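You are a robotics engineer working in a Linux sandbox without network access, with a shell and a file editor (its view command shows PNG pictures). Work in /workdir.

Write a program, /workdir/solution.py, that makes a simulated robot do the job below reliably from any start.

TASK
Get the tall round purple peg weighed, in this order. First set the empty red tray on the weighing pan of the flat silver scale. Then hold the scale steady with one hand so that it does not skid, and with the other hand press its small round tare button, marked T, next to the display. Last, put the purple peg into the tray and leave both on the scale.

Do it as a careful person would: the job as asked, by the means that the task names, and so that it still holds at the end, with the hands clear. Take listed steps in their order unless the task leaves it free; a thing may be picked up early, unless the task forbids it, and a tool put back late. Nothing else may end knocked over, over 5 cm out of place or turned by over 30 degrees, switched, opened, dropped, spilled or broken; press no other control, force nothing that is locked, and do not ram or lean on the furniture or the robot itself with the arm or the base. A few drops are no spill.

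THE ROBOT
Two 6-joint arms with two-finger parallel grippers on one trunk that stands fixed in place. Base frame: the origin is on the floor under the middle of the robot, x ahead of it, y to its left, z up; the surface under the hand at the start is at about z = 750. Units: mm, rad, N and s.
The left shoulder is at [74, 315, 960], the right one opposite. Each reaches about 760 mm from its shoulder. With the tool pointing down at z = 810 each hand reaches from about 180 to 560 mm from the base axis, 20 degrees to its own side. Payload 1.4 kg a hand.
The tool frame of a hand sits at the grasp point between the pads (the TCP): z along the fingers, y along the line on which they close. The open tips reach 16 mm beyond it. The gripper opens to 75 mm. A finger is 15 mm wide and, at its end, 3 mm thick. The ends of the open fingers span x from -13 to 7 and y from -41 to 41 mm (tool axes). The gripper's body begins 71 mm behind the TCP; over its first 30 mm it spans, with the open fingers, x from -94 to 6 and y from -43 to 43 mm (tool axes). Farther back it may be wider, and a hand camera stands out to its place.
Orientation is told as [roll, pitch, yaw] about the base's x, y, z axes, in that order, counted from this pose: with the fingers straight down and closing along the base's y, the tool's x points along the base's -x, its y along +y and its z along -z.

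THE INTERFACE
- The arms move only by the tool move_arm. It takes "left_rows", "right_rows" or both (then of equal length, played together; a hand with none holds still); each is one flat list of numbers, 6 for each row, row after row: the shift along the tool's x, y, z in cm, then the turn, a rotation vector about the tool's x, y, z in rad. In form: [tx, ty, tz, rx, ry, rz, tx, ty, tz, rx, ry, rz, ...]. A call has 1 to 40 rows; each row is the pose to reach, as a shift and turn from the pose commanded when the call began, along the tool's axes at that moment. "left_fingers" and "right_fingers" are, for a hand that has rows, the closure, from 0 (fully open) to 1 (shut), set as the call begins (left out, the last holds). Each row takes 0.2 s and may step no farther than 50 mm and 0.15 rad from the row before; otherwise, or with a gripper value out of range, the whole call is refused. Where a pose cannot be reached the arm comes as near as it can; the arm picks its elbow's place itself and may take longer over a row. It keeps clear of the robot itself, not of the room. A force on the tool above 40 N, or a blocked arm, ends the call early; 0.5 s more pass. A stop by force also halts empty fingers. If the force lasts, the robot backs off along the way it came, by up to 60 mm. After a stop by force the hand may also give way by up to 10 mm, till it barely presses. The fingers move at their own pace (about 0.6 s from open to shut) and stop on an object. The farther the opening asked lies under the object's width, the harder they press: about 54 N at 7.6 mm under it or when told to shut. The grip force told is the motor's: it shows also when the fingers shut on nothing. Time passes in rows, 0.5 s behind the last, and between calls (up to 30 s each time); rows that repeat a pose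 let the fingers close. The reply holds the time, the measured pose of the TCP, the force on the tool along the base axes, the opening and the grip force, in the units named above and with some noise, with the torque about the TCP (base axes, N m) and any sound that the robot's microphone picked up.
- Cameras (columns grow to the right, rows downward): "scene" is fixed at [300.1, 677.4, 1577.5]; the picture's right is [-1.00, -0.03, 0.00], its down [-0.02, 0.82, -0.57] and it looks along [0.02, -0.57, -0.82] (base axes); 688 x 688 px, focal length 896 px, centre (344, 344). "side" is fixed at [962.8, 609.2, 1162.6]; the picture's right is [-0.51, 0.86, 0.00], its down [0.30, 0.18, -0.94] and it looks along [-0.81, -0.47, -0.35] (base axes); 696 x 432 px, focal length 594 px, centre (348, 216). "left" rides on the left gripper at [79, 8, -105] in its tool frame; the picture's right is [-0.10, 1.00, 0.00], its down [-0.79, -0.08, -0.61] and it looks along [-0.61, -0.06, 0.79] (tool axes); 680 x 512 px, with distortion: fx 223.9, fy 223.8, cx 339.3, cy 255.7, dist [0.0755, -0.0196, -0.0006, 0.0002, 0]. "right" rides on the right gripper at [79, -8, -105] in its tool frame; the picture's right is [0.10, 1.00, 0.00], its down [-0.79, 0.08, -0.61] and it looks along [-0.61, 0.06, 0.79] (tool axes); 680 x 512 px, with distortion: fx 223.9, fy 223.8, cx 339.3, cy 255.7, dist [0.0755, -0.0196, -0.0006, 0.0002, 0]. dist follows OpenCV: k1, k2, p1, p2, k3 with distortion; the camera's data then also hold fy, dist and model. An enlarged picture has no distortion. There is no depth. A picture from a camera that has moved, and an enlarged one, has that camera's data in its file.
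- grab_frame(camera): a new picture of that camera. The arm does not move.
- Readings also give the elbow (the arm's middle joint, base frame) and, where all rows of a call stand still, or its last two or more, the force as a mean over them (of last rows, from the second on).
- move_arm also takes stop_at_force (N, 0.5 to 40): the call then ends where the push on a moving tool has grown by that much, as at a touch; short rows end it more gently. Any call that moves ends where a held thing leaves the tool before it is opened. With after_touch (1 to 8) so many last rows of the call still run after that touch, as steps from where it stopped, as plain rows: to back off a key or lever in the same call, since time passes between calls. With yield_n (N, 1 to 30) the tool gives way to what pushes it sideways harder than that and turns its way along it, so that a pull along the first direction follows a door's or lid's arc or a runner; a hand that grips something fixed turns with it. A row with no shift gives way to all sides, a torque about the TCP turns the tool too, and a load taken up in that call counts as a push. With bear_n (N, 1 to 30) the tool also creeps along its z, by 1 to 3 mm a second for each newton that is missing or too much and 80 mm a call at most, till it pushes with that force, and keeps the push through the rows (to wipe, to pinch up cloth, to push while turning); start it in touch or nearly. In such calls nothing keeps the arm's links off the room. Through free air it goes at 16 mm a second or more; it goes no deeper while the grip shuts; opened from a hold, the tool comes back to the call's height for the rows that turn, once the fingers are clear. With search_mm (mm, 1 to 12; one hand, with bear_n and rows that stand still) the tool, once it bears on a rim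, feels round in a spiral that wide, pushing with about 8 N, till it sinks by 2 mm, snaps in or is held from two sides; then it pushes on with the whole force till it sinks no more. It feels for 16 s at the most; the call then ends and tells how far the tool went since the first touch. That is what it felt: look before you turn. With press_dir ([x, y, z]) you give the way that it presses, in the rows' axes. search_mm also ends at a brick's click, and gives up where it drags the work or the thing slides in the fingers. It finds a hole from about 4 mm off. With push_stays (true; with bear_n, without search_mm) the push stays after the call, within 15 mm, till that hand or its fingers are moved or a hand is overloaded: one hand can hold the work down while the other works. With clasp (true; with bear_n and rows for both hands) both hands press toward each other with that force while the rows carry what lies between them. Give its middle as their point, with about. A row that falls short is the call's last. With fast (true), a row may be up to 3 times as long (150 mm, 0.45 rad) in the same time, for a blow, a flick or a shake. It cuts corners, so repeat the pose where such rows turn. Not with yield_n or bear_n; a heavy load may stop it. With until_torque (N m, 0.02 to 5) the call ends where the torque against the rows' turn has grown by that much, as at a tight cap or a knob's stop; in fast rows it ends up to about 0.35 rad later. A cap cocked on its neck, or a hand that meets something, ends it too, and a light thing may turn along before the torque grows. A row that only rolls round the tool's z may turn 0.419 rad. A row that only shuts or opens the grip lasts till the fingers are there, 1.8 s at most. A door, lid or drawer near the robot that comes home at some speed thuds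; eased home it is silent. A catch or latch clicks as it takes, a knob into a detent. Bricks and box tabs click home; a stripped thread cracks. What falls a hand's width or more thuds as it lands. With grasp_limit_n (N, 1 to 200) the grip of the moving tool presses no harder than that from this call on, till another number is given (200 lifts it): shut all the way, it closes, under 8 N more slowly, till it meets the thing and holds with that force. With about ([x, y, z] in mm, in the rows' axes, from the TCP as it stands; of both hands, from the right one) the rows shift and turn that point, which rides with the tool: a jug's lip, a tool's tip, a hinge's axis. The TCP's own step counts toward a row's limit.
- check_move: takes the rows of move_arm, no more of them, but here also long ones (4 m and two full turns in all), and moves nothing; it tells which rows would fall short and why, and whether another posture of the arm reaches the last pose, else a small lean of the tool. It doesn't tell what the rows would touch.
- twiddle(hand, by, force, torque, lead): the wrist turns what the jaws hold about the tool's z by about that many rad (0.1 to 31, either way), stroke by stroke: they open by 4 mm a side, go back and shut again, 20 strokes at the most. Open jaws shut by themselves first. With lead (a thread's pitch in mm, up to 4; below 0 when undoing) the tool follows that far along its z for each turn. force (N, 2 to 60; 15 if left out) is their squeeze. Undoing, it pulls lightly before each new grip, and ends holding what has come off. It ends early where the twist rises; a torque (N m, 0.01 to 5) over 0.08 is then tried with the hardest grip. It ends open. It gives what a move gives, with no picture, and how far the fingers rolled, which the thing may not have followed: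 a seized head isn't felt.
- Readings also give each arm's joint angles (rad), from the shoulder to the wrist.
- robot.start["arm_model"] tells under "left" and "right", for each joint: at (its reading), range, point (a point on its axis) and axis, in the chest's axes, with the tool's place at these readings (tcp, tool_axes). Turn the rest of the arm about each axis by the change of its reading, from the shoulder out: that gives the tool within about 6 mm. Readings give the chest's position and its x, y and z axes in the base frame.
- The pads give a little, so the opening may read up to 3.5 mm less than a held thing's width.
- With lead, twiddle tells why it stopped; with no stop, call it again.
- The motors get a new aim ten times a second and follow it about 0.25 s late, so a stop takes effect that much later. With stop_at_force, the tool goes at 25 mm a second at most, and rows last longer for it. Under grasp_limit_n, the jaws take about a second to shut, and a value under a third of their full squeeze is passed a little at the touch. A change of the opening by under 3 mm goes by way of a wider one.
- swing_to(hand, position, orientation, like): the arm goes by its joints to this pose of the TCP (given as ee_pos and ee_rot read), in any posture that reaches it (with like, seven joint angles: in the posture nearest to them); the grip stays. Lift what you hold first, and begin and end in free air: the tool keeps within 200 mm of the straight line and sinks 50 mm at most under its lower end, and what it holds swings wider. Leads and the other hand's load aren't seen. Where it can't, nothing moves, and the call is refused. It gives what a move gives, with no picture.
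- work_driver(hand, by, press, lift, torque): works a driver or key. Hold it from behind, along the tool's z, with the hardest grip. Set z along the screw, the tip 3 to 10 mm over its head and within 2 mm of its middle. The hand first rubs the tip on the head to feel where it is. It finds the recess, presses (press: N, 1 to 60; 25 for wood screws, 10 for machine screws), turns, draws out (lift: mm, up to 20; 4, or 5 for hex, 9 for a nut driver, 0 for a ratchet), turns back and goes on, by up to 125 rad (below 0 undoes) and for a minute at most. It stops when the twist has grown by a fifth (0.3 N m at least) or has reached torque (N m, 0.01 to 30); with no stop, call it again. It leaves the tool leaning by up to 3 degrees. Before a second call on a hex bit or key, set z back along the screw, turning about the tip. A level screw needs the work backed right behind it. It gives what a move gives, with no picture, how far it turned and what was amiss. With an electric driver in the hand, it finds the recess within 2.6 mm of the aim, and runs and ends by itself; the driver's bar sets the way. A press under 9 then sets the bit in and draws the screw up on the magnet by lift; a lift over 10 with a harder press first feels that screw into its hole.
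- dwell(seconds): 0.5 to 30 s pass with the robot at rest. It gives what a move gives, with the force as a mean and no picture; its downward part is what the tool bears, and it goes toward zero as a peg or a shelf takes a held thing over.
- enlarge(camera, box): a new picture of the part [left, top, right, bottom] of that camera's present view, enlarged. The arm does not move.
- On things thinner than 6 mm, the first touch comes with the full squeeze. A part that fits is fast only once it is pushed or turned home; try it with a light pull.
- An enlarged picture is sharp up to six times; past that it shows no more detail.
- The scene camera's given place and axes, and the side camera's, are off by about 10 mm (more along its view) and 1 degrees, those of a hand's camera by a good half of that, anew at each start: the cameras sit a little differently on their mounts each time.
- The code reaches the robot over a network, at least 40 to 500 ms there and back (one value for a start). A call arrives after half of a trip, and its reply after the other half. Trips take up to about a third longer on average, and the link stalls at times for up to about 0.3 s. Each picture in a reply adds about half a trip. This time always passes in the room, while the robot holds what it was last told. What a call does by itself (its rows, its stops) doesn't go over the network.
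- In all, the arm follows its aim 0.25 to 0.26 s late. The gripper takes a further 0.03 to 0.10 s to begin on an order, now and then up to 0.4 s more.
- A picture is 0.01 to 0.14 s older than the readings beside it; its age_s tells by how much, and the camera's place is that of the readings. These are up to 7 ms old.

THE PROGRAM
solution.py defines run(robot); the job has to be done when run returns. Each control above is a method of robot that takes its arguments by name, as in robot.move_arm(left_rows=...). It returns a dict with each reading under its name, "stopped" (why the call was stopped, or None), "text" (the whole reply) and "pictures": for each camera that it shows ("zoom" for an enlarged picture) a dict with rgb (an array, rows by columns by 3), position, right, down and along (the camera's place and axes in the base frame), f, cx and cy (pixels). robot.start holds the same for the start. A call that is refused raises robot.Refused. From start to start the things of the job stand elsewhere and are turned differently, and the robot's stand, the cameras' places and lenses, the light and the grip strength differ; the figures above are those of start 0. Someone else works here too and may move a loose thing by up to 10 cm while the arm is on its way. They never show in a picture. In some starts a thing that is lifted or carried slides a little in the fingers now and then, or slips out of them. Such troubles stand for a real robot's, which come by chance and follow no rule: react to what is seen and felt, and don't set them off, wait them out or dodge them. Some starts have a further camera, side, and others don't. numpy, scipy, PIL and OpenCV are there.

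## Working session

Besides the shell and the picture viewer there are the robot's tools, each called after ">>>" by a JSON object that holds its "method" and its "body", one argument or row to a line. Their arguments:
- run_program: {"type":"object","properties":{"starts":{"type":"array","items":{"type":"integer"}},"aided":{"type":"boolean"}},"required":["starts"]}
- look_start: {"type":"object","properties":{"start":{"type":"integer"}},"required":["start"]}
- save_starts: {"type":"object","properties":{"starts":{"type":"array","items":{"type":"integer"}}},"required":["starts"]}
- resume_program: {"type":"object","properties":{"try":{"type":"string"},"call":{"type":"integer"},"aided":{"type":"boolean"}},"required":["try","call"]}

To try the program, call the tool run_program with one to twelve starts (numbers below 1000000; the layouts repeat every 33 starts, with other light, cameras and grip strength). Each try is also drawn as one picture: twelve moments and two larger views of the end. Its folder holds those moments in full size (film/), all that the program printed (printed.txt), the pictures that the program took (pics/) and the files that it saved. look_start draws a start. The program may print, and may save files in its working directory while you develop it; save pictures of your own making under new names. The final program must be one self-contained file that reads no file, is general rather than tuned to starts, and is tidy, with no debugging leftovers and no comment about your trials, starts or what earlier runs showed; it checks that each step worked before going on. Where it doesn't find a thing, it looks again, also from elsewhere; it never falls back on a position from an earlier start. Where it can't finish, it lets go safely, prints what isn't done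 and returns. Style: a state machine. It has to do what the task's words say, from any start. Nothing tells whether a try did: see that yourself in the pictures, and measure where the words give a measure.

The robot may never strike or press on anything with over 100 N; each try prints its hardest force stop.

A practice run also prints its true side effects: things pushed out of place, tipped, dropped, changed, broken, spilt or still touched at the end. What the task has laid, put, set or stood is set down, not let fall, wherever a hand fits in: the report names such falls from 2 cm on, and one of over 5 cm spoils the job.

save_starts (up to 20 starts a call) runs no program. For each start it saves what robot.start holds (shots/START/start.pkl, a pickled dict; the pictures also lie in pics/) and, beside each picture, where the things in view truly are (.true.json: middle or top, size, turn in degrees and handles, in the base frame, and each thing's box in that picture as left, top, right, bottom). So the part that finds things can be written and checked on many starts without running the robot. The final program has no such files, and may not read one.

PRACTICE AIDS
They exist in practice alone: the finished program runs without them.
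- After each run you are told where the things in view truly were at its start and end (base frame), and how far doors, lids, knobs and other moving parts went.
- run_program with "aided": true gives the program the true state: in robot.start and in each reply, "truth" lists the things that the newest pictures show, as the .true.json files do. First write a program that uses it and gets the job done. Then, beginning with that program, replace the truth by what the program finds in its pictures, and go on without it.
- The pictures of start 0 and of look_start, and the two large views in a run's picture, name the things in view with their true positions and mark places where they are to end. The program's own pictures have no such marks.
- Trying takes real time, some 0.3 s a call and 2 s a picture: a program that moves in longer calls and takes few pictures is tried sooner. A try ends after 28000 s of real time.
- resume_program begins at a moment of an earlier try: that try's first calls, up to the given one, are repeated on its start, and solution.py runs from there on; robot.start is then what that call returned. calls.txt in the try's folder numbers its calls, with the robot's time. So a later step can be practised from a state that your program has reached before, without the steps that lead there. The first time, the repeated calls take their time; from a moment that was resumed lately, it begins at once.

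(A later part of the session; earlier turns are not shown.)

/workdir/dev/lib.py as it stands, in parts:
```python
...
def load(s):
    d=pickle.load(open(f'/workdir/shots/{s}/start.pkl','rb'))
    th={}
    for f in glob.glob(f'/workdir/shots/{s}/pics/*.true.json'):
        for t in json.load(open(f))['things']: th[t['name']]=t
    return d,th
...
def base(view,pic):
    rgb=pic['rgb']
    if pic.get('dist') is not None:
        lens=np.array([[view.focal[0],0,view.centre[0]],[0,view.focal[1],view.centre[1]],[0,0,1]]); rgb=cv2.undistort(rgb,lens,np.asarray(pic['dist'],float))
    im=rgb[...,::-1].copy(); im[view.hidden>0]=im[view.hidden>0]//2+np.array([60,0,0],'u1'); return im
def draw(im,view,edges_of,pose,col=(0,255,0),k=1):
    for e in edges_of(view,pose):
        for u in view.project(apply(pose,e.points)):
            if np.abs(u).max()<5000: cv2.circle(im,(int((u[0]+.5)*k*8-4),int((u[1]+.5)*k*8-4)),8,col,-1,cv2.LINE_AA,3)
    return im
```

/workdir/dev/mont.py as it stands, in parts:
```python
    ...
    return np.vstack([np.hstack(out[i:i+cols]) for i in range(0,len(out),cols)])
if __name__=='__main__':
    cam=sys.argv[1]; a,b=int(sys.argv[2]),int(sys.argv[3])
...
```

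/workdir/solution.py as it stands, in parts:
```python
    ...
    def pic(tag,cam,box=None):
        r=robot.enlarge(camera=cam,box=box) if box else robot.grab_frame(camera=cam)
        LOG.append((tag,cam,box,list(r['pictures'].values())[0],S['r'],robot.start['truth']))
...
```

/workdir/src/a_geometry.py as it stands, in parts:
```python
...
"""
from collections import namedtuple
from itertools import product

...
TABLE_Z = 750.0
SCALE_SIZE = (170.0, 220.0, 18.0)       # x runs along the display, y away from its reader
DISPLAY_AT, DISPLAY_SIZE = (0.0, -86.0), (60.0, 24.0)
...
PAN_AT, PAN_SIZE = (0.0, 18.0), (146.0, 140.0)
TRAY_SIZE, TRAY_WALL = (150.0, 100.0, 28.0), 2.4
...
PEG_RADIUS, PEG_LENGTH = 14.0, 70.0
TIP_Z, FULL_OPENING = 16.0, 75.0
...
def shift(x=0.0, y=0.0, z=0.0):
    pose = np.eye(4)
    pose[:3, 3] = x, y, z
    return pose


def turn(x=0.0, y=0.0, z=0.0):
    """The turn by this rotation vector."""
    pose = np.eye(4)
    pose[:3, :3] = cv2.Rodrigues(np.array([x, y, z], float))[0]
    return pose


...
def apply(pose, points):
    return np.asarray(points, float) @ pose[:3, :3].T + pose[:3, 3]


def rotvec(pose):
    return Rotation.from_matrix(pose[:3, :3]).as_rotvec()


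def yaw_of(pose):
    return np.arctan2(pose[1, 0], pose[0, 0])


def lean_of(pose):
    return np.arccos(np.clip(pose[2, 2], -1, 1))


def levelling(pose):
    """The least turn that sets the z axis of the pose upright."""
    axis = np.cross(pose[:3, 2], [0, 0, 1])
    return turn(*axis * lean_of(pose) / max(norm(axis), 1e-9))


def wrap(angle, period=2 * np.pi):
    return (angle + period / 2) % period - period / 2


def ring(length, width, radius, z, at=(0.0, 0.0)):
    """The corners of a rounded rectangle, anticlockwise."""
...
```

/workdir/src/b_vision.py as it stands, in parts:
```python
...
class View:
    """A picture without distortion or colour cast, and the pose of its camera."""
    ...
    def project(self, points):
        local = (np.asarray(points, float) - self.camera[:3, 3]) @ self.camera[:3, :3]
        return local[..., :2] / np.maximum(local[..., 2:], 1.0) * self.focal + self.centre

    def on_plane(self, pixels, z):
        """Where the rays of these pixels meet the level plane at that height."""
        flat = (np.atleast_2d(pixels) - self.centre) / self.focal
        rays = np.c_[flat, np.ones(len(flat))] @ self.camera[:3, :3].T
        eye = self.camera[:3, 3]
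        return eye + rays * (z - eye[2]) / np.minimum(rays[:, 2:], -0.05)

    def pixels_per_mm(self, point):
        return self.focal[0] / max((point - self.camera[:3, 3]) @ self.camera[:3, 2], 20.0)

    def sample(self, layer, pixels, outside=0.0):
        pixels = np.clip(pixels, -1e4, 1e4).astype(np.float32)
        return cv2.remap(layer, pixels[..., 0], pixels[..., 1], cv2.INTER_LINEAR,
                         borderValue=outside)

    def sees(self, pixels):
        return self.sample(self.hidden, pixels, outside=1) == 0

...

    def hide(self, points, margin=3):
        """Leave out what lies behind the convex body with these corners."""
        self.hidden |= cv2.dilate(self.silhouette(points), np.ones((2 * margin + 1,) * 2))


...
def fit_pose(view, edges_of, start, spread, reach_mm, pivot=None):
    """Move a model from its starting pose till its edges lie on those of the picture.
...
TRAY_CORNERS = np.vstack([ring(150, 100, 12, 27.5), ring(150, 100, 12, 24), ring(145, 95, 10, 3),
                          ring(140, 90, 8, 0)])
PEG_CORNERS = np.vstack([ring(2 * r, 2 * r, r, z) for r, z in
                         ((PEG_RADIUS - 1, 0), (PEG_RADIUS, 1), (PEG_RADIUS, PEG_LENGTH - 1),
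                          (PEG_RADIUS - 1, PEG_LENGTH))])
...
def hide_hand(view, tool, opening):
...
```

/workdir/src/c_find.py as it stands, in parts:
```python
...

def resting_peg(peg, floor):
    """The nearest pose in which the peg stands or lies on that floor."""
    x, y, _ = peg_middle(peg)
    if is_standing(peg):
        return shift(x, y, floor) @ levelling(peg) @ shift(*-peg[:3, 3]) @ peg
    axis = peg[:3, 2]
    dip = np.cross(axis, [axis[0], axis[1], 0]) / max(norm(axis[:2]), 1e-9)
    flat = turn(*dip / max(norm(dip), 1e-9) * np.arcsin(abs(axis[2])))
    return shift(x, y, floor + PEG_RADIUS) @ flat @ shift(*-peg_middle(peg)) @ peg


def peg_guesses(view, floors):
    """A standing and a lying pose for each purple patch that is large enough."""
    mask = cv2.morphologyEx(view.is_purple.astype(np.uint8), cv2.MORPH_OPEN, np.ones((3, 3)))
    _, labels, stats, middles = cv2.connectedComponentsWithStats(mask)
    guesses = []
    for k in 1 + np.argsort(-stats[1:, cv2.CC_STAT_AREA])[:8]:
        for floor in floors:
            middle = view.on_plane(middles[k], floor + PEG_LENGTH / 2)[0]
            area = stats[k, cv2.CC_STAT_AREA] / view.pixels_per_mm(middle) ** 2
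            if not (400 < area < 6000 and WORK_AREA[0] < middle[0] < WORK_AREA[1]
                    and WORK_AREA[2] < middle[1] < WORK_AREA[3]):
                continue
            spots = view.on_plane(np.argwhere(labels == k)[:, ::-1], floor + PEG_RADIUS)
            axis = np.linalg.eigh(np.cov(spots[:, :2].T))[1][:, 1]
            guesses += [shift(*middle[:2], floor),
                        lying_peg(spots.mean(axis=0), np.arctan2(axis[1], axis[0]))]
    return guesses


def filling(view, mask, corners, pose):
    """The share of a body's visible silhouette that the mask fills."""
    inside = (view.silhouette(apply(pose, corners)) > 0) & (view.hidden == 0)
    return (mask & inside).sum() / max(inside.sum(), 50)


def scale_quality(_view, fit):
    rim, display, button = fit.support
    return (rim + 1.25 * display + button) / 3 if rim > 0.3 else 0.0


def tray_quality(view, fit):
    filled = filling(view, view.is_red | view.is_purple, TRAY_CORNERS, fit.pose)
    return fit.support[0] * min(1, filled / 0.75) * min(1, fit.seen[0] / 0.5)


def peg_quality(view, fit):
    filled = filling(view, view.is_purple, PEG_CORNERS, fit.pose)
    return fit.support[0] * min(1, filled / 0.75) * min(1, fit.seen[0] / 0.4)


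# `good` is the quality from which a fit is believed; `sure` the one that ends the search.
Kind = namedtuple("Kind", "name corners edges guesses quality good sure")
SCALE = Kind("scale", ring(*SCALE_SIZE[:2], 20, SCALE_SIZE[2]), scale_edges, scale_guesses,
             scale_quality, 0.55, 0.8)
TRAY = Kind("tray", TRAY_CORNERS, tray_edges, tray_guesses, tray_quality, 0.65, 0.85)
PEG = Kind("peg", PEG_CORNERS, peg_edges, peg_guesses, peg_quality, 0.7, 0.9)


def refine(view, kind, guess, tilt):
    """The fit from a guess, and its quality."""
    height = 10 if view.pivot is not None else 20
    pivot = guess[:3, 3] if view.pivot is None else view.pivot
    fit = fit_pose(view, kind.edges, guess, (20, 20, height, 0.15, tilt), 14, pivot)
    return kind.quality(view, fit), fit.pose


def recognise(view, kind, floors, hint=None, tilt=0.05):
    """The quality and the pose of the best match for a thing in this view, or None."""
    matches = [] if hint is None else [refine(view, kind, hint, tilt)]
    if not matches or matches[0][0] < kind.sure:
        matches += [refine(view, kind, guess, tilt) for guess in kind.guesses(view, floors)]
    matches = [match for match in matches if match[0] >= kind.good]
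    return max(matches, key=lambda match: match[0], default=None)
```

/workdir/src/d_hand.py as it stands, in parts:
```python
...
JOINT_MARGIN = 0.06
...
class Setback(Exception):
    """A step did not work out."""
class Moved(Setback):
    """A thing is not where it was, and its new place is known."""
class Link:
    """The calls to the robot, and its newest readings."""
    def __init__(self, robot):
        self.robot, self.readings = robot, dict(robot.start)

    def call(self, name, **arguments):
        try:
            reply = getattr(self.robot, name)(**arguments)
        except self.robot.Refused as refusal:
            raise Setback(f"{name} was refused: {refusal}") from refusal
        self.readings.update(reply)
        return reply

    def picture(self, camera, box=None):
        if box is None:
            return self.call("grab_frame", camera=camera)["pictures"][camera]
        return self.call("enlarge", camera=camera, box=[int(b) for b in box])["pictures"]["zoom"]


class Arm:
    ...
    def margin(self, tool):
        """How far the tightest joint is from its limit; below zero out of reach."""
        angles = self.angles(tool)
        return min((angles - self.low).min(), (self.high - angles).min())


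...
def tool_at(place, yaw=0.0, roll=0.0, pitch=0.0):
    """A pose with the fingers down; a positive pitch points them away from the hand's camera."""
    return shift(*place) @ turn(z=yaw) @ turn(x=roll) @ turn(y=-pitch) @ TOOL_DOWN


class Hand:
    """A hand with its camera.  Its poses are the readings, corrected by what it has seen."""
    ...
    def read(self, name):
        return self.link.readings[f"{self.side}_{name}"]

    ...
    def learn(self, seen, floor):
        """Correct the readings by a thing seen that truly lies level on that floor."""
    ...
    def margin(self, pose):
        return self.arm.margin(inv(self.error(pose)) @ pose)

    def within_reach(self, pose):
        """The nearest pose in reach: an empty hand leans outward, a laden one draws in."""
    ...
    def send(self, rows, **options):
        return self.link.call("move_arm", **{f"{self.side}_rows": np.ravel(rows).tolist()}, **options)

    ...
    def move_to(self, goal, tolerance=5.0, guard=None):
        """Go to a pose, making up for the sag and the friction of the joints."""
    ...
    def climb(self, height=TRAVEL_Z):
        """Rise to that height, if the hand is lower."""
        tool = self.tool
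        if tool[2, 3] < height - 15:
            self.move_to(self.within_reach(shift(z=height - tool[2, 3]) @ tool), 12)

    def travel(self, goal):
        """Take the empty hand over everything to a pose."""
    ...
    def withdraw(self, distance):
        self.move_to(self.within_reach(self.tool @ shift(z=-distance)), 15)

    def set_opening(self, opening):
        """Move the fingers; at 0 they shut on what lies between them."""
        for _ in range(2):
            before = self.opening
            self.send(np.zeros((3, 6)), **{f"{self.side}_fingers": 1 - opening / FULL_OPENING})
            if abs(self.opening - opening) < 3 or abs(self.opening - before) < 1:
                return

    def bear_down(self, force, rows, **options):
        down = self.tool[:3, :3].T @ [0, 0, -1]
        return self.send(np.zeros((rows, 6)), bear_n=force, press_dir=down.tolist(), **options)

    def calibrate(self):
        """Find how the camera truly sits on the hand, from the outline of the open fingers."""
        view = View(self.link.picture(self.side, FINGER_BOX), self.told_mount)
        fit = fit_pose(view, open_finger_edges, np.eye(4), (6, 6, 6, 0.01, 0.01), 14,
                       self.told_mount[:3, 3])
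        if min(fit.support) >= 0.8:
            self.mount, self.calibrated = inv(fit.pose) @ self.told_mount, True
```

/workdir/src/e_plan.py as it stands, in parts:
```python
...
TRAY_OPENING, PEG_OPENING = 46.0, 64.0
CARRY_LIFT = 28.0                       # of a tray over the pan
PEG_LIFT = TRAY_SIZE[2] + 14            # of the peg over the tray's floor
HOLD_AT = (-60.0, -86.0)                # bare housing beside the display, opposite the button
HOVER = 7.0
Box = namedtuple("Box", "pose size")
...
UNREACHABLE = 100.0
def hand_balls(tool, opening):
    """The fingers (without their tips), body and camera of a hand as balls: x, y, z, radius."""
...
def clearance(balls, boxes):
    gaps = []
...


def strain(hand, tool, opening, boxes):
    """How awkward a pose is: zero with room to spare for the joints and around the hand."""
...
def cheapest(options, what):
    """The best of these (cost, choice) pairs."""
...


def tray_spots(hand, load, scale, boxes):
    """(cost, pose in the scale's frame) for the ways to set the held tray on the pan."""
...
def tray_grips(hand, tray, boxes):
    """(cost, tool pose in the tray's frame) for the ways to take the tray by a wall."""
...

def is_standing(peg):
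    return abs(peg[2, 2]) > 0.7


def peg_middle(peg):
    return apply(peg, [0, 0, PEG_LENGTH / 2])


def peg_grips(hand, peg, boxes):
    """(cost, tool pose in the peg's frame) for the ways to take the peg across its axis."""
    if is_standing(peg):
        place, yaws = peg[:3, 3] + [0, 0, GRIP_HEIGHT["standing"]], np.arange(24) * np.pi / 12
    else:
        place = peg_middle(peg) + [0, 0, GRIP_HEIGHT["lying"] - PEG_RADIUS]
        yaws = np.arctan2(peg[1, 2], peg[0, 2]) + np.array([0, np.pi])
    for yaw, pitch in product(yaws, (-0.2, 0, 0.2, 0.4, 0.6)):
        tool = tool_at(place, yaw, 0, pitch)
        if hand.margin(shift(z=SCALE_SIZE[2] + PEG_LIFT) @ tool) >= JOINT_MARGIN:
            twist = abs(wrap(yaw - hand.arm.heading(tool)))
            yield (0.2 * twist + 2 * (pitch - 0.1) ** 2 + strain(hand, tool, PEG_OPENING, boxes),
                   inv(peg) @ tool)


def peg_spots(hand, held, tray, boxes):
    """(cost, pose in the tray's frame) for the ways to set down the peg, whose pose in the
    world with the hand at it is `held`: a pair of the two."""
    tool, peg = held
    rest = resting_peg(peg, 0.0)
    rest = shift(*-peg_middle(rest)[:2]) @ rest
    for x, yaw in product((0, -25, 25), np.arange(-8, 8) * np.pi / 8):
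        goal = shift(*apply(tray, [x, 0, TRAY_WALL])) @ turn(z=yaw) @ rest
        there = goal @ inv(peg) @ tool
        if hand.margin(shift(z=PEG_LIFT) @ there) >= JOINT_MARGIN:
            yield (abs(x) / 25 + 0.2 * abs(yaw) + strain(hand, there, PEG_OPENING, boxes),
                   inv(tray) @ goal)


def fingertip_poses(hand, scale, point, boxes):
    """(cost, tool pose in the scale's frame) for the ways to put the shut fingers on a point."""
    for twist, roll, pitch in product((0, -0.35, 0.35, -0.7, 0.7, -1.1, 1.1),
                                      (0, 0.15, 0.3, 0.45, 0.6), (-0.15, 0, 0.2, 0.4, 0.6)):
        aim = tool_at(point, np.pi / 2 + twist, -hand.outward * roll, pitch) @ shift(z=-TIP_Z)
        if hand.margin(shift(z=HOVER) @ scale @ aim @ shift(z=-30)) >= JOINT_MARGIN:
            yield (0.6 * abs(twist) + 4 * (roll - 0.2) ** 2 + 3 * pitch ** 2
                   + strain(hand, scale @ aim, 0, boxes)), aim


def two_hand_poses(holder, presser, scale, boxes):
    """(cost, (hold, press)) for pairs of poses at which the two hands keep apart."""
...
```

```bash
cd /workdir/src; python3 - <<'EOF'
p='a_geometry.py'; s=open(p).read()
s=s.replace("from collections import namedtuple\n","from collections import Counter, namedtuple\nfrom copy import copy\n")
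s+='''

def is_standing(peg):
    return abs(peg[2, 2]) > 0.7


def peg_middle(peg):
    return apply(peg, [0, 0, PEG_LENGTH / 2])


def turn_between(first, second):
    """The least turn that takes one direction to another."""
    axis = np.cross(first, second)
    return turn(*axis * np.arctan2(norm(axis), np.dot(first, second)) / max(norm(axis), 1e-9))


def resting_peg(peg, x, y, floor):
    """The peg at that place, standing or lying, whichever is nearer to its present attitude."""
    standing, axis = is_standing(peg), peg[:3, 2]
    rest = turn_between(axis, axis * ([0, 0, 1] if standing else [1, 1, 0]))
    height = PEG_LENGTH / 2 if standing else PEG_RADIUS
    return shift(x, y, floor + height) @ rest @ shift(*-peg_middle(peg)) @ peg
'''
old=s[s.index('def levelling'):s.index('def wrap')]
tb=s[s.index('def turn_between'):s.index('def resting_peg')]
s=s.replace(tb,'')
s=s.replace(old,tb+'''def levelling(pose):
    return turn_between(pose[:3, 2], [0, 0, 1])


''')
open(p,'w').write(s)

p='b_vision.py'; s=open(p).read()
s=s.replace('''    def hide(self, points, margin=3):''','''    def without(self, mask):
        """The same view with these pixels left out."""
        view = copy(self)
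        mask = cv2.morphologyEx(mask.astype(np.uint8), cv2.MORPH_OPEN, np.ones((3, 3)))
        view.hidden = self.hidden | cv2.dilate(mask, np.ones((7, 7)))
        return view

    def hide(self, points, margin=3):''')
open(p,'w').write(s)

p='c_find.py'; s=open(p).read()
s=s.replace(s[s.index('def resting_peg'):s.index('def peg_guesses')],'')
s=s[:s.index('def scale_quality')]+'''def scale_quality(_view, fit):
    """The supported share of what is in view; glare may wash out the display."""
    shares = [weights * fit.seen @ fit.support / max(weights @ fit.seen, 0.5)
              for weights in np.array([(1, 0.8, 0.8), (1, 0, 0.8)])]
    return max(shares[0], 0.9 * shares[1]) if fit.support[0] > 0.3 else 0.0


def tray_quality(view, fit):
    filled = filling(view, view.is_red, TRAY_CORNERS, fit.pose)
    return fit.support[0] * min(1, filled / 0.75) * min(1, fit.seen[0] / 0.4)


def peg_quality(view, fit):
    filled = filling(view, view.is_purple, PEG_CORNERS, fit.pose)
    return (fit.support[0] * min(1, filled / 0.75) * min(1, fit.seen[0] / 0.4)
            * (1 if is_standing(fit.pose) else 0.95))


Kind = namedtuple("Kind", "name size corners edges guesses quality")
SCALE = Kind("scale", SCALE_SIZE, ring(*SCALE_SIZE[:2], 20, SCALE_SIZE[2]), scale_edges,
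             scale_guesses, scale_quality)
TRAY = Kind("tray", TRAY_SIZE, TRAY_CORNERS, tray_edges, tray_guesses, tray_quality)
PEG = Kind("peg", (2 * PEG_RADIUS, 2 * PEG_RADIUS, PEG_LENGTH), PEG_CORNERS, peg_edges,
           peg_guesses, peg_quality)
GOOD, SURE = 0.7, 0.87                  # a fit is believed; a fit ends the search
Match = namedtuple("Match", "quality pose")


def best_match(view, kind, guesses, tilt=0.05):
    """The best of the fits from these guesses, or None if it is not good."""
    if kind is not PEG:
        view = view.without(view.is_purple | view.is_red if kind is SCALE else view.is_purple)
    best = Match(0.0, None)
    for guess in guesses:
        if view.pivot is None:
            fit = fit_pose(view, kind.edges, guess, (20, 20, 15, 0.15, 0.02), 14)
        else:
            fit = fit_pose(view, kind.edges, guess, (20, 20, 10, 0.15, tilt), 14, view.pivot)
        quality = kind.quality(view, fit)
        if quality > best.quality + 0.01:
            best = Match(quality, fit.pose)
        if best.quality >= SURE and (kind is not PEG or is_standing(best.pose)):
            break
    return best if best.quality >= GOOD else None


def recognise(view, kind, expected=None):
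    """Look for a thing where it is expected, then all over the picture, then near that place."""
    def guesses():
        if expected is not None:
            yield expected
        yield from kind.guesses(view, (TABLE_Z, TABLE_Z + SCALE_SIZE[2]))
        if expected is not None:
            for angle in np.arange(6) * np.pi / 3:
                yield shift(20 * np.cos(angle), 20 * np.sin(angle)) @ expected

    return best_match(view, kind, guesses())


def count_digits(view, scale):
    """How many digits the display shows before its "g", or None if it cannot be read."""
    xs, ys = np.arange(-28.5, 28.6, 0.5), np.arange(-8, 8.1, 0.5)
    grid = np.stack([*np.meshgrid(xs + DISPLAY_AT[0], ys + DISPLAY_AT[1]),
                     np.full((len(ys), len(xs)), SCALE_SIZE[2])], axis=-1)
    pixels = view.project(apply(scale, grid))
    width, height = norm(pixels[0, -1] - pixels[0, 0]), norm(pixels[-1, 0] - pixels[0, 0])
    if width < 45 or height < 8 or not view.without(view.is_red).sees(pixels).all():
        return None
    grey = view.sample(view.grey, pixels)
    ground = cv2.morphologyEx(grey, cv2.MORPH_CLOSE, np.ones((1, 27)), borderType=cv2.BORDER_REPLICATE)
    ink = np.percentile(1 - grey / np.maximum(ground, 0.05), 80, axis=0)
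    marks = xs[ink > 0.4 * ink.max()]
    if ink.max() < 0.08 or abs(marks[0] + marks[-1]) > 7 or marks[-1] - marks[0] < 22:
        return None
    return 1 if marks[-1] - marks[0] < 35 else 2
'''
open(p,'w').write(s)

p='e_plan.py'; s=open(p).read()
s=s.replace(s[s.index('def is_standing'):s.index('def peg_grips')],'')
s=s.replace(s[s.index('def peg_spots'):s.index('def fingertip_poses')],'''def peg_spots(hand, tool, load, tray, boxes):
    """(cost, pose in the tray's frame) for the ways to set down the peg that this tool holds."""
    rest = resting_peg(tool @ load, 0, 0, 0)
    for x, yaw in product((0, -25, 25), np.arange(-8, 8) * np.pi / 8):
        goal = shift(*apply(tray, [x, 0, TRAY_WALL])) @ turn(z=yaw) @ rest
        there = goal @ inv(load)
        if hand.margin(shift(z=PEG_LIFT) @ there) >= JOINT_MARGIN:
            yield (abs(x) / 25 + 0.2 * abs(yaw) + strain(hand, there, PEG_OPENING, boxes),
                   inv(tray) @ goal)


def table_spots(hand, near, boxes):
    """(cost, pose) for the free places on the table at which the hand can put its load."""
    held, kind = hand.tool @ hand.load, hand.holds
    rest = turn(z=yaw_of(held)) if kind is TRAY else resting_peg(held, 0, 0, 0)
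    for x, y, yaw in product(range(260, 541, 40), range(-280, 401, 40), (0, -0.6, 0.6)):
        spot = shift(x, y, TABLE_Z) @ turn(z=yaw) @ rest
        tool, rim = spot @ inv(hand.load), apply(spot, kind.corners)
        if (hand.margin(shift(z=60) @ tool) >= JOINT_MARGIN
                and clearance(np.c_[rim, np.zeros(len(rim))], boxes) > 35):
            yield norm(spot[:2, 3] - near) / 100 + abs(yaw) + strain(hand, tool, 60, boxes), spot


''')
open(p,'w').write(s)

p='d_hand.py'; s=open(p).read()
s=s.replace("self.robot, self.readings = robot, dict(robot.start)","self.robot, self.readings = robot, robot.start")
s=s.replace("""        self.readings.update(reply)
        return reply""","""        self.readings = reply
        return reply""")
open(p,'w').write(s)
EOF
cat > f_sight.py <<'EOF'

# ---------------------------------------------------------------------------- what is where

NEAR = 340.0                            # from this distance a hand's camera measures exactly


def middle_of(kind, pose):
    return apply(pose, [0, 0, kind.size[2] / 2])


def lies_within(pose, size, point, inset=0.0):
    return (np.abs(apply(inv(pose), point)[..., :2]) < np.divide(size[:2], 2) - inset).all(axis=-1)


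class Sight:
    """The cameras, and the poses of the things as last seen."""

    def __init__(self, link, hands):
        self.link, self.hands = link, {hand.side: hand for hand in hands}
        self.cameras = list(self.hands) + [c for c in link.readings["pictures"] if c not in self.hands]
        self.poses = {}

    def __getitem__(self, kind):
        return self.poses[kind.name]

    def __setitem__(self, kind, pose):
        self.poses[kind.name] = pose

    def loose(self):
        return [kind for kind in (SCALE, TRAY, PEG)
                if all(hand.holds is not kind for hand in self.hands.values())]

    def boxes(self, but=None):
        return [Box(self[kind], kind.size) for kind in self.loose() if kind is not but]

    def view(self, camera, box=None):
        picture, hand = self.link.picture(camera, box), self.hands.get(camera)
        view = View(picture, hand.tool @ hand.mount if hand else None)
        view.source, view.pivot = camera, hand.tool[:3, 3] if hand else None
        for hand in self.hands.values():
            hide_hand(view, hand.tool, hand.opening)
        return view

    def enlarged(self, view, kind, pose):
        """A new view of just that thing."""
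        pixels, size = view.project(apply(pose, kind.corners)), view.hidden.shape[::-1]
        middle = (pixels.min(axis=0) + pixels.max(axis=0)) / 2
        half = np.maximum(np.ptp(pixels, axis=0) * 0.6 + 20, np.divide(size, 10))
        corner = np.clip(middle - half, 0, np.subtract(size, 80))
        return self.view(view.source, [*corner, *np.clip(middle + half, corner + 80, size)])

    def floor_under(self, kind, pose):
        middle = middle_of(kind, pose)
        floor = TABLE_Z
        if kind is not SCALE and lies_within(self[SCALE], SCALE_SIZE, middle):
            floor += SCALE_SIZE[2]
        if kind is PEG and lies_within(self[TRAY], TRAY_SIZE, middle):
            floor += TRAY_WALL
        return floor

    def may_lean(self, tray):
        """Whether the tray may rest partly on the scale and partly on the table."""
        touches = lies_within(self[SCALE], SCALE_SIZE, apply(tray, TRAY_CORNERS)).any()
        return touches and lean_of(tray) > 0.07 and not lies_within(self[SCALE], SCALE_SIZE, tray[:3, 3], 20)

    def note(self, view, kind, pose, learn=False):
        """Keep a pose, brought to rest on its floor.  A near one may correct the hand."""
        eye, middle, floor = view.camera[:3, 3], middle_of(kind, pose), self.floor_under(kind, pose)
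        near = view.source in self.hands and norm(middle - eye) < NEAR
        if near and kind is TRAY and self.may_lean(pose):
            self[kind] = pose
        elif near and kind is PEG:
            self[kind] = resting_peg(pose, *middle[:2], floor)
            self[kind][2, 3] += np.clip(middle[2] - peg_middle(self[kind])[2], -12, 12)
        elif near and learn:
            hand = self.hands[view.source]
            self[kind] = hand.learn(pose, floor)
            view.camera, view.pivot = hand.tool @ hand.mount, hand.tool[:3, 3]
        else:
            height = PEG_RADIUS if kind is PEG and not is_standing(pose) else kind.size[2] / 2
            x, y, _ = view.on_plane(view.project(middle), floor + height)[0]
            self[kind] = (resting_peg(pose, x, y, floor) if kind is PEG
                          else shift(x, y, floor) @ turn(z=yaw_of(pose)))

    def search(self, kinds):
        """Look for these things with every camera; return those that none shows."""
        views, missing = [self.view(camera) for camera in self.cameras], []
        for kind in kinds:
            matches = [(view, recognise(view, kind)) for view in views]
            matches = [(view, match) for view, match in matches if match]
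            matches.sort(key=lambda m: -m[1].quality - 0.3 * m[0].pixels_per_mm(m[1].pose[:3, 3]))
            for view, match in matches if not missing else []:
                view = self.enlarged(view, kind, match.pose)
                match = best_match(view, kind, [match.pose])
                if match:
                    self.note(view, kind, match.pose)
                    break
            else:
                missing.append(kind)
        return missing

    def measure_load(self, view, hand):
        """See how the load sits in the fingers; it may have slid or swivelled there."""
        guesses = (hand.tool @ turn(y=angle) @ shift(z=slide) @ hand.load
                   for slide in (0, 15) for angle in (0, -0.25, 0.25, -0.5, 0.5))
        match = best_match(view, hand.holds, guesses, tilt=0.1)
        if match:
            hand.load = inv(hand.tool) @ match.pose
        return match is not None

    def look(self, hand, kind):
        """Measure a thing anew with a hand's camera, and whatever else that shows plainly.

        Returns the view and the names of the things seen."""
        view, seen = self.view(hand.side), set()
        if hand.holds:
            self.measure_load(view, hand)
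        for other in sorted(self.loose(), key=lambda k: k is not kind):
            match = recognise(view, other, self[other])
            if match and (other is kind or match.quality >= SURE - 0.07
                          and norm(match.pose[:3, 3] - view.camera[:3, 3]) < NEAR):
                self.note(view, other, match.pose, learn=other is kind)
                seen.add(other.name)
        if kind.name not in seen:
            raise Setback(f"the {hand.side} hand does not see the {kind.name}")
        return view, seen

    def track(self, hand, kind):
        before = apply(self[kind], kind.corners)
        self.look(hand, kind)
        if norm(apply(self[kind], kind.corners) - before, axis=1).max() > 35:
            raise Moved(f"the {kind.name} is somewhere else")

    def digits(self, hand):
        """How many digits the scale shows to this hand or else to another camera, or None."""
        for camera in sorted(self.cameras, key=lambda c: c != hand.side):
            view = self.view(camera)
            match = recognise(view, SCALE, self[SCALE])
            if match and view.pixels_per_mm(match.pose[:3, 3]) < 1.5:
                view = self.enlarged(view, SCALE, match.pose)
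                match = best_match(view, SCALE, [match.pose])
            count = count_digits(view, match.pose) if match else None
            if count:
                return count
        return None

    def tray_is_on_pan(self):
        tray = inv(self[SCALE]) @ self[TRAY]
        return (norm(tray[:2, 3] - PAN_AT) < 18 and abs(wrap(yaw_of(tray), np.pi)) < 0.25
                and lean_of(tray) < 0.08)

    def peg_is_in_tray(self):
        return lies_within(self[TRAY], TRAY_SIZE, peg_middle(self[PEG]), PEG_RADIUS / 2)
EOF
cat > g_job.py <<'EOF'

# ---------------------------------------------------------------------------- the job

# Places of a hand as x, y (toward its own side), z and pitch.  It rests at the first.
LOOKOUTS = [(300, 330, 950, 0.15), (380, 130, 980, 0.25), (450, 300, 960, 0.45), (230, 200, 990, 0.0)]
HOLD_FORCE, PRESS_FORCES, TOUCH_FORCE, GUARD_FORCE = 9, (5, 8, 12, 16), 2, 14
GRIP_WIDTHS = {"tray": (0.7, 9.0), "peg": (22.0, 32.0)}
MAX_VISITS = 12


class Job:
    """The state machine.  Each state does a step, checks it and returns the next state."""

    def __init__(self, robot):
        self.link = Link(robot)
        self.left, self.right = self.hands = [Hand(self.link, side) for side in ("left", "right")]
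        self.sight = Sight(self.link, self.hands)
        self.active = self.left
        self.press_pose, self.presses, self.clicked = None, 0, False
        self.tray_set = self.tared = self.peg_set = False

    def run(self):
        state, visits = self.prepare, Counter()
        while state is not None:
            visits[state] += 1
            if visits[state] > MAX_VISITS:
                return self.give_up()
            try:
                state = state()
            except Moved as change:
                print(f"{state.__name__}: {change}")
            except Setback as setback:
                print(f"{state.__name__}: {setback}")
                state = self.recover

    # ---- moves that the states share

    def go_to_lookout(self, hand, lookout):
        x, y, z, pitch = lookout
        goal = tool_at((x, hand.outward * y, z), pitch=pitch)
        if norm(goal[:3, 3] - hand.tool[:3, 3]) > 30:
            hand.travel(goal)
        if hand.opening < FULL_OPENING - 3:
            hand.set_opening(FULL_OPENING)

    def park(self, hand):
        self.go_to_lookout(hand, LOOKOUTS[0])

    def work_with(self, hand):
        self.active = hand
        self.park(self.right if hand is self.left else self.left)

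    def check_grip(self, hand):
        least, most = GRIP_WIDTHS[hand.holds.name]
        if not least < hand.opening < most:
            name, hand.holds = hand.holds.name, None
            raise Setback(f"the {name} is not in the fingers, which read {hand.opening:.1f} mm")

    def close_in(self, hand, kind, goal_at, stops):
        """Go to a goal near a thing by stops (distance, tolerance), looking again at each."""
        for distance, tolerance in stops:
            for _ in range(4):
                if clearance(hand_balls(goal_at(0), hand.opening), self.sight.boxes(but=kind)) < -3:
                    raise Moved("something has come in the way")
                guard = GUARD_FORCE if distance < 30 else None
                hand.move_to(hand.within_reach(goal_at(distance)), max(tolerance, 5), guard)
                if hand.holds:
                    self.check_grip(hand)
                self.sight.track(hand, kind)
                miss = hand.tool[:3, 3] - goal_at(distance)[:3, 3]
                if norm(miss * [1, 1, 0.7]) < tolerance:
                    break
            if norm(miss) > 2 * tolerance:
                raise Setback(f"the {hand.side} hand stays {norm(miss):.0f} mm off its aim")

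    def reach_for(self, hand, kind, aim, opening, stops):
        """Bring the empty hand along its own axis to a pose given in the frame of a thing."""
        def goal_at(distance):
            return self.sight[kind] @ aim @ shift(z=-distance)

        hand.travel(goal_at(stops[0][0]))
        hand.set_opening(opening)
        self.close_in(hand, kind, goal_at, stops)

    def lift_load(self, hand, height):
        """Raise the load till its lowest point is that far over the scale's top."""
        for _ in range(2):
            lowest = apply(hand.tool @ hand.load, hand.holds.corners)[:, 2].min()
            missing = TABLE_Z + SCALE_SIZE[2] + height - lowest
            if missing < 6:
                return
            hand.move_to(hand.within_reach(shift(z=missing) @ hand.tool), 7)
            self.check_grip(hand)
            if not self.sight.measure_load(self.sight.view(hand.side), hand):
                raise Setback(f"the {hand.holds.name} is not seen in the fingers")

    def take(self, hand, kind, lift):
        hand.set_opening(0)
        hand.holds, hand.load = kind, inv(hand.tool) @ self.sight[kind]
        self.check_grip(hand)
        self.lift_load(hand, lift)

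    def let_go(self, hand, spot):
        """Lower the load the last bit onto its spot, open the fingers and draw back."""
        hand.bear_down(TOUCH_FORCE, 6)
        self.check_grip(hand)
        height = (hand.tool @ hand.load)[2, 3] - spot[2, 3]
        if height > 8:
            raise Setback(f"the {hand.holds.name} stops {height:.0f} mm over its place")
        hand.set_opening(hand.opening + 32)
        self.sight[hand.holds], hand.holds = spot, None
        hand.withdraw(60)

    def set_down(self, hand, base, spot, lift):
        """Carry the load to a spot given in the frame of a thing, and leave it there."""
        def goal_at(height):
            return shift(z=height) @ self.sight[base] @ spot @ inv(hand.load)

        self.close_in(hand, base, goal_at, ((lift, 9), (HOVER, 5)))
        self.let_go(hand, self.sight[base] @ spot)

    # ---- states

    def prepare(self):
        for hand in self.hands:
            self.park(hand)
        for hand in self.hands:
            for lookout in LOOKOUTS:
                if not hand.calibrated:
                    self.go_to_lookout(hand, lookout)
                    hand.calibrate()
            self.park(hand)
        return self.survey

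    def recover(self):
        """Get the hands clear after a setback."""
        for hand in (self.right, self.left):
            if hand.holds:
                self.check_grip(hand)
            else:
                if hand.opening > 0.7 and hand.read("grasp_force") > 10:
                    hand.set_opening(min(hand.opening + 25, FULL_OPENING))
                hand.climb()
                hand.set_opening(FULL_OPENING)
        return self.survey if all(hand.calibrated for hand in self.hands) else self.prepare

    def survey(self):
        """Find all three things, from other places if need be, and see what is to do."""
        missing = self.sight.search(self.sight.loose())
        for lookout in LOOKOUTS:
            if missing:
                for hand in self.hands:
                    if not hand.holds:
                        self.go_to_lookout(hand, lookout)
                missing = self.sight.search(missing)
        if missing:
            raise Setback(f"no camera shows the {missing[0].name}")
        if self.active.holds:
            return self.set_tray if self.active.holds is TRAY else self.set_peg
        on_scale = lies_within(self.sight[SCALE], SCALE_SIZE, self.sight[TRAY][:3, 3])
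        return self.inspect if on_scale else self.grasp_tray

    def grasp_tray(self):
        self.tray_set = False
        tray, scale, boxes = self.sight[TRAY], self.sight[SCALE], self.sight.boxes(but=TRAY)
        options = []
        for hand in self.hands:
            for cost, grip in tray_grips(hand, tray, boxes):
                onward = min((c for c, _ in tray_spots(hand, inv(grip), scale, boxes)), default=20)
                options.append((cost + min(onward, 20) + (hand is self.right), (hand, grip)))
        hand, grip = cheapest(options, "take the tray")
        self.work_with(hand)
        self.reach_for(hand, TRAY, grip, TRAY_OPENING, ((110, 25), (45, 6), (0, 4)))
        self.take(hand, TRAY, CARRY_LIFT)
        return self.set_tray

    def set_tray(self):
        hand = self.active
        self.work_with(hand)
        self.lift_load(hand, CARRY_LIFT)
        options = list(tray_spots(hand, hand.load, self.sight[SCALE], self.sight.boxes()))
        if all(cost >= UNREACHABLE for cost, _ in options):
            return self.put_back
        self.set_down(hand, SCALE, cheapest(options, "reach the pan"), CARRY_LIFT)
        return self.inspect

    def put_back(self):
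        """Leave the load on the table near the scale, to take it anew with another grip."""
        hand = self.active
        lift = CARRY_LIFT if hand.holds is TRAY else PEG_LIFT
        spot = cheapest(table_spots(hand, self.sight[SCALE][:2, 3], self.sight.boxes()),
                        f"put the {hand.holds.name} down")
        self.lift_load(hand, lift)
        hand.move_to(shift(z=SCALE_SIZE[2] + lift) @ spot @ inv(hand.load), 8)
        hand.move_to(shift(z=HOVER) @ spot @ inv(hand.load), 5, GUARD_FORCE)
        self.let_go(hand, spot)
        return self.recover

    def inspect(self):
        """Look at the scale from close by, and go on with the first step that is not done."""
        hand, scale = self.active, self.sight[SCALE]
        self.work_with(hand)
        hand.travel(scale @ tool_at((-10 * hand.outward, -25, 150), np.pi / 2))
        hand.set_opening(FULL_OPENING)
        _, seen = self.sight.look(hand, SCALE)
        if TRAY.name not in seen:
            self.sight.look(hand, TRAY)
        self.tray_set = self.sight.tray_is_on_pan()
        if not self.tray_set:
            return self.grasp_tray
        if not self.tared:
            return self.hold_scale
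        if self.sight.peg_is_in_tray() and PEG.name not in seen:
            self.sight.look(hand, PEG)
        self.peg_set = self.sight.peg_is_in_tray()
        return self.finish if self.peg_set else self.grasp_peg

    def hold_scale(self):
        if not self.sight.tray_is_on_pan():
            return self.inspect
        self.work_with(self.left)
        hold, self.press_pose = cheapest(
            two_hand_poses(self.left, self.right, self.sight[SCALE], self.sight.boxes(but=SCALE)),
            "get both hands to the scale")
        self.reach_for(self.left, SCALE, shift(z=HOVER) @ hold, 0, ((80, 25), (30, 8), (0, 5)))
        self.left.bear_down(HOLD_FORCE, 10, push_stays=True)
        if not self.scale_is_held():
            raise Setback("the left hand does not bear on the scale")
        return self.press_tare

    def scale_is_held(self):
        tip = apply(inv(self.sight[SCALE]) @ self.left.tool, [0, 0, TIP_Z])
        return (self.link.readings.get("left_still pressing with") is not None
                and norm(tip - [*HOLD_AT, SCALE_SIZE[2]]) < 30)

    def press_tare(self):
        hand = self.active = self.right
        self.reach_for(hand, SCALE, shift(z=HOVER) @ self.press_pose, 0, ((80, 25), (30, 5), (0, 3)))
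        if not self.scale_is_held():
            raise Setback("the scale is no longer held")
        force = PRESS_FORCES[min(self.presses, len(PRESS_FORCES) - 1)]
        self.presses += 1
        self.clicked = "click" in str(hand.bear_down(force, 9).get("heard"))
        hand.withdraw(45)
        self.link.call("dwell", seconds=1.0)
        self.left.withdraw(45)
        return self.check_tare

    def check_tare(self):
        for _ in range(3):
            digits = self.sight.digits(self.right)
            self.tared = digits == 1 or digits is None and self.clicked
            if self.tared:
                return self.grasp_peg
            self.link.call("dwell", seconds=1.5)
        raise Setback("the scale does not show zero")

    def grasp_peg(self):
        if not self.sight.tray_is_on_pan():
            return self.inspect
        peg, tray, boxes = self.sight[PEG], self.sight[TRAY], self.sight.boxes(but=PEG)
        in_tray = self.sight.boxes(but=PEG)[:1]
        options = []
        for hand in self.hands:
            for cost, grip in sorted(peg_grips(hand, peg, boxes), key=lambda option: option[0])[:40]:
                onward = min((c for c, _ in peg_spots(hand, peg @ grip, inv(grip), tray, in_tray)),
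                             default=20)
                options.append((cost + min(onward, 20) + (hand is self.left), (hand, grip)))
        hand, grip = cheapest(options, "take the peg")
        self.work_with(hand)
        self.reach_for(hand, PEG, grip, PEG_OPENING, ((110, 25), (55, 5), (0, 3.5)))
        self.take(hand, PEG, PEG_LIFT)
        return self.set_peg

    def set_peg(self):
        hand = self.active
        self.work_with(hand)
        self.lift_load(hand, PEG_LIFT)
        options = list(peg_spots(hand, hand.tool, hand.load, self.sight[TRAY], self.sight.boxes(but=TRAY)))
        if all(cost >= UNREACHABLE for cost, _ in options):
            return self.put_back
        self.set_down(hand, TRAY, cheapest(options, "reach the tray"), PEG_LIFT)
        return self.inspect

    def finish(self):
        if self.sight.digits(self.active) == 1:
            raise Setback("the scale shows no weight for the peg")
        for hand in self.hands:
            self.park(hand)
        print("Done: the peg stands in the tray on the tared scale.")

    def give_up(self):
        """Set down what is held, clear the hands and tell what is not done."""
        def lower_and_open():
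            if self.active.holds:
                self.active.bear_down(TOUCH_FORCE, 30)
                self.active.holds = None

        steps = [self.put_back] if self.active.holds else []
        for step in steps + [lower_and_open, self.recover]:
            try:
                step()
            except Setback as setback:
                print(f"{step.__name__}: {setback}")
        undone = [name for name, done in (("setting the tray on the pan", self.tray_set),
                                          ("taring the scale", self.tared),
                                          ("putting the peg into the tray", self.peg_set)) if not done]
        print("Not done: " + ", ".join(undone or ["confirming the weight"]) + ".")


def run(robot):
    Job(robot).run()
EOF
cat > z_dev.py <<'EOF'


# ---- development only
import pickle as _pickle, traceback as _tb, time as _time
np.set_printoptions(precision=2, suppress=True, linewidth=200)
class _Rec:
    def __init__(s, robot):
        s.r=robot; s.start=robot.start; s.Refused=robot.Refused; s.log=[('start',{},s.pack(robot.start))]
    def pack(s, rep):
        rep=dict(rep)
        if rep.get('pictures'):
            rep['pictures']={k:{**p,'rgb':cv2.imencode('.png',p['rgb'])[1]} for k,p in rep['pictures'].items()}
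        return rep
    def __getattr__(s, name):
        def f(**k):
            try: rep=getattr(s.r,name)(**k)
            except s.r.Refused as e:
                s.log.append((name,k,str(e))); raise
            s.log.append((name,k,s.pack(rep))); return rep
        return f
def run(robot):
    rec=_Rec(robot)
    try:
        Job(rec).run()
    except Exception:
        print(_tb.format_exc()[-700:])
    print('calls',len(rec.log),'cpu',round(_time.process_time()))
    _pickle.dump(rec.log,open('log.pkl','wb'))
EOF
cat > ../dev/build.sh <<'EOF'
#!/bin/bash
cd /workdir/src
if [ "$1" = final ]; then F="[a-y]_*.py"; else F="[a-z]_*.py"; fi
python3 - $F <<'PY'
import sys
open('/workdir/solution.py','w').write('\n\n\n'.join(open(f).read().strip('\n') for f in sys.argv[1:])+'\n')
PY
python3 -m py_compile /workdir/solution.py && wc -l /workdir/solution.py; rm -rf /workdir/__pycache__
EOF
chmod +x ../dev/build.sh; ../dev/build.sh
cd ../dev; cat > replay.py <<'EOF'
"""replay.py RUN [verbose] : runs src/ against a recorded log, printing a trace; saves overlays"""
from lib import *
import lib
class End(BaseException): pass
def unpack(rep):
    rep=dict(rep)
    if rep.get('pictures'): rep['pictures']={k:{**p,'rgb':cv2.imdecode(p['rgb'],1)} for k,p in rep['pictures'].items()}
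    return rep
class Fake:
    class Refused(Exception): pass
    def __init__(s,log,v): s.log=log; s.i=0; s.start=unpack(log[0][2]); s.v=v; s.pic=None
    def __getattr__(s,name):
        def f(**k):
            s.i+=1
            if s.i>=len(s.log): raise End('log ended')
            n,kk,rep=s.log[s.i]
            if n!=name: raise End(f'diverged at {s.i}: {name} vs {n}')
            if isinstance(rep,str): print(s.i,'REFUSED',rep); raise s.Refused(rep)
            rep=unpack(rep)
            if rep.get('pictures'): s.pic=list(rep['pictures'].values())[0]
            if s.v and name in('move_arm','dwell'):
                h='left' if 'left_rows' in kk else 'right'
                rows=np.array(kk.get(h+'_rows',[0]*6)).reshape(-1,6)
                ex={a:b for a,b in kk.items() if 'rows' not in a and a!='press_dir'}
                tx=[l for l in rep['text'].split('\n') if 'out of reach' in l or 'short' in l or 'heard' in l or 'clear of' in l]
                print(f"{s.i:3d} {rep['time']:.0f}s {h[0]} n{len(rows)} d{np.round(rows[-1,:3]*10).astype(int)} {ex or ''} -> {np.round(rep[h+'_ee_pos']).astype(int)} F{np.round(rep[h+'_force']).astype(int)} w{rep[h+'_grip_width']}",rep['stopped'] or '',*tx)
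            return rep
        return f
def replay(run,v=True,show=None):
    log=pickle.load(open(glob.glob(f'/workdir/runs/{run}*/log.pkl')[0],'rb')); R=Fake(log,v); ims={}; info=[]
    G=lib.__dict__; bm=G['best_match']; cd=G['count_digits']; note=Sight.note
    def canvas(view):
        if R.i not in ims:
            ims[R.i]=base(view,R.pic) if view.hidden.shape==R.pic['rgb'].shape[:2] and np.allclose(view.focal[0],R.pic['f']) and getattr(view,'n',R.i)==R.i else None
        return ims[R.i]
    vw=Sight.view
    def view(self,c,box=None):
        x=vw(self,c,box); x.n=R.i; ims[R.i]=base(x,R.pic); cv2.putText(ims[R.i],f'{R.i} {c}',(5,25),0,0.8,(0,255,255),2); return x
    def best(view,kind,g,**k):
        m=bm(view,kind,g,**k)
        if m: draw(ims[view.n],view,kind.edges,m.pose)
        t=''
        if m and 'tilt' in k:
            h=J.sight.hands[view.source]; l=inv(h.tool)@m.pose; t=f' LOAD {l[:3,3].round(1)} lean{rotvec(levelling(m.pose))[:2]}'
        info.append((view.n,view.source,kind.name,m.quality if m else 0,'tilt' in k))
        if v and (m or 'tilt' in k): print(f'      pic{view.n} {view.source} {kind.name}',f'q{m.quality:.2f} {m.pose[:3,3].round().astype(int)} yaw{np.degrees(yaw_of(m.pose)):.0f} lean{lean_of(m.pose):.2f}{t}' if m else 'none')
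        return m
    def count(view,p):
        c=cd(view,p)
        if v: print(f'      pic{view.n} digits',c)
        return c
    G['best_match'],G['count_digits'],Sight.view=best,count,view
    J=Job(R)
    for n in 'prepare recover survey grasp_tray set_tray put_back inspect hold_scale press_tare check_tare grasp_peg set_peg finish give_up'.split():
        def w(f,n):
            def g():
                if v: print('==',n,'tilt',[np.degrees(rotvec(h.tilt)[:2]).round(1).tolist()+[round(float(h.rise),1)] for h in J.hands])
                return f()
            g.__name__=n; return g
        setattr(J,n,w(getattr(J,n),n))
    try: J.run()
    except End as e: print('END',e)
    finally: G['best_match'],G['count_digits'],Sight.view=bm,cd,vw
    if show:
        L=[cv2.resize(ims[i],(476,358)) for i in show if i in ims]
        while len(L)%4: L.append(L[0]*0)
        cv2.imwrite('/workdir/dev/m.png',np.vstack([np.hstack(L[i:i+4]) for i in range(0,len(L),4)]))
    return J,info,log
if __name__=='__main__':
    show=eval(sys.argv[2]) if len(sys.argv)>2 else None
    replay(sys.argv[1],True,show)
EOF
cat > t15.py <<'EOF'
from lib import *
P=np.array([[*load(s)[0][h+'_ee_pos'],*load(s)[0][h+'_ee_rot']] for h in('left','right') for s in range(33)]).reshape(2,33,6)
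print(P.min(1),P.max(1))
EOF
python3 t15.py
```

```text
1352 /workdir/solution.py
[[ 186.1   147.4   966.5    -0.01   -0.01   -0.01]
 [ 247.2  -214.1   968.9    -0.01   -0.01    0.  ]] [[ 344.1   531.9  1028.5     0.01    0.01    0.01]
 [ 360.4    13.1  1026.7     0.01    0.01    0.01]]
```

>>> {"method": "run_program", "body": {
  "starts": [0]
}}

```text
start 0: the program ran to its end; ended at 6 s after 3 calls; force stops 0; side effects: none; picture: runs/006_start0/film.png
truly, at the start (base frame, mm): sorting tray middle [478.0, 351.0, 764.0], turned -80.0 degrees; bench scale pan top [428.0, 68.0, 768.0], turned -101.0 degrees; bench scale middle [410.0, 71.0, 759.0], turned -101.0 degrees; bench scale tare button middle [315.0, 33.0, 769.0], slid to -0.0 (shut 0.0, open 2.0); thick peg middle [247.0, -231.0, 785.0], turned 160.0 degrees; dial middle [220.0, 670.0, 798.0], turned to 0.0 degrees (shut 0.0, open 355.0); kitchen timer middle [220.0, 670.0, 767.0], turned -80.0 degrees; cube middle [246.0, -363.0, 762.0], turned -26.0 degrees; small spray bottle middle [520.0, 670.0, 862.0], turned -70.0 degrees; sponge middle [540.0, 510.0, 766.0]
truly, at the end (base frame, mm): sorting tray middle [478.0, 351.0, 764.0], turned -80.0 degrees; bench scale pan top [428.0, 68.0, 768.0], turned -101.0 degrees; bench scale middle [410.0, 71.0, 759.0], turned -101.0 degrees; bench scale tare button middle [315.0, 33.0, 769.0], slid to -0.0 (shut 0.0, open 2.0); thick peg middle [247.0, -231.0, 785.0], turned 160.0 degrees; cube middle [246.0, -363.0, 762.0], turned -26.0 degrees; cube middle [295.0, -483.0, 797.0], turned -44.0 degrees; plain wooden block middle [295.0, -477.0, 767.0], turned -63.0 degrees; cube middle [175.0, -460.0, 762.0], turned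 -82.0 degrees; cube middle [421.0, -493.0, 762.0], turned -28.0 degrees; cube middle [217.0, -518.0, 762.0], turned -63.0 degrees; cube middle [301.0, -569.0, 787.0], turned -56.0 degrees; cube middle [300.0, -570.0, 762.0], turned -60.0 degrees; cube middle [266.0, -571.0, 762.0], turned -90.0 degrees; plain wooden block middle [412.0, -552.0, 767.0], turned -61.0 degrees; cube middle [485.0, -509.0, 762.0], turned -26.0 degrees
truly, parts that move: bench scale tare button slides from 0 (shut) to 2 (open) mm: -0 at the start, -0 to -0 on the way, -0 at the end; dial turns from 0 (shut) to 355 (open) degrees: 0 at the start, 0 to 0 on the way, 0 at the end
d)
    ~~~~~~~~~^^^^^^
  File "solution.py", line 1059, in park
    self.go_to_lookout(hand, LOOKOUTS[0])
    ~~~~~~~~~~~~~~~~~~^^^^^^^^^^^^^^^^^^^
  File "solution.py", line 1053, in go_to_lookout
    if norm(goal[:3, 3] - hand.tool[:3, 3]) > 30:
                          ^^^^^^^^^
  File "solution.py", line 614, in tool
    return self.error(self.reading) @ self.reading
                      ^^^^^^^^^^^^
  File "solution.py", line 608, in reading
    pose = shift(*self.read("ee_pos"))
                  ~~~~~~~~~^^^^^^^^^^
  File "solution.py", line 600, in read
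    return self.link.readings[f"{self.side}_{name}"]
           ~~~~~~~~~~~~~~~~~~^^^^^^^^^^^^^^^^^^^^^^^
KeyError: 'left_ee_pos'

calls 4 cpu 1
```

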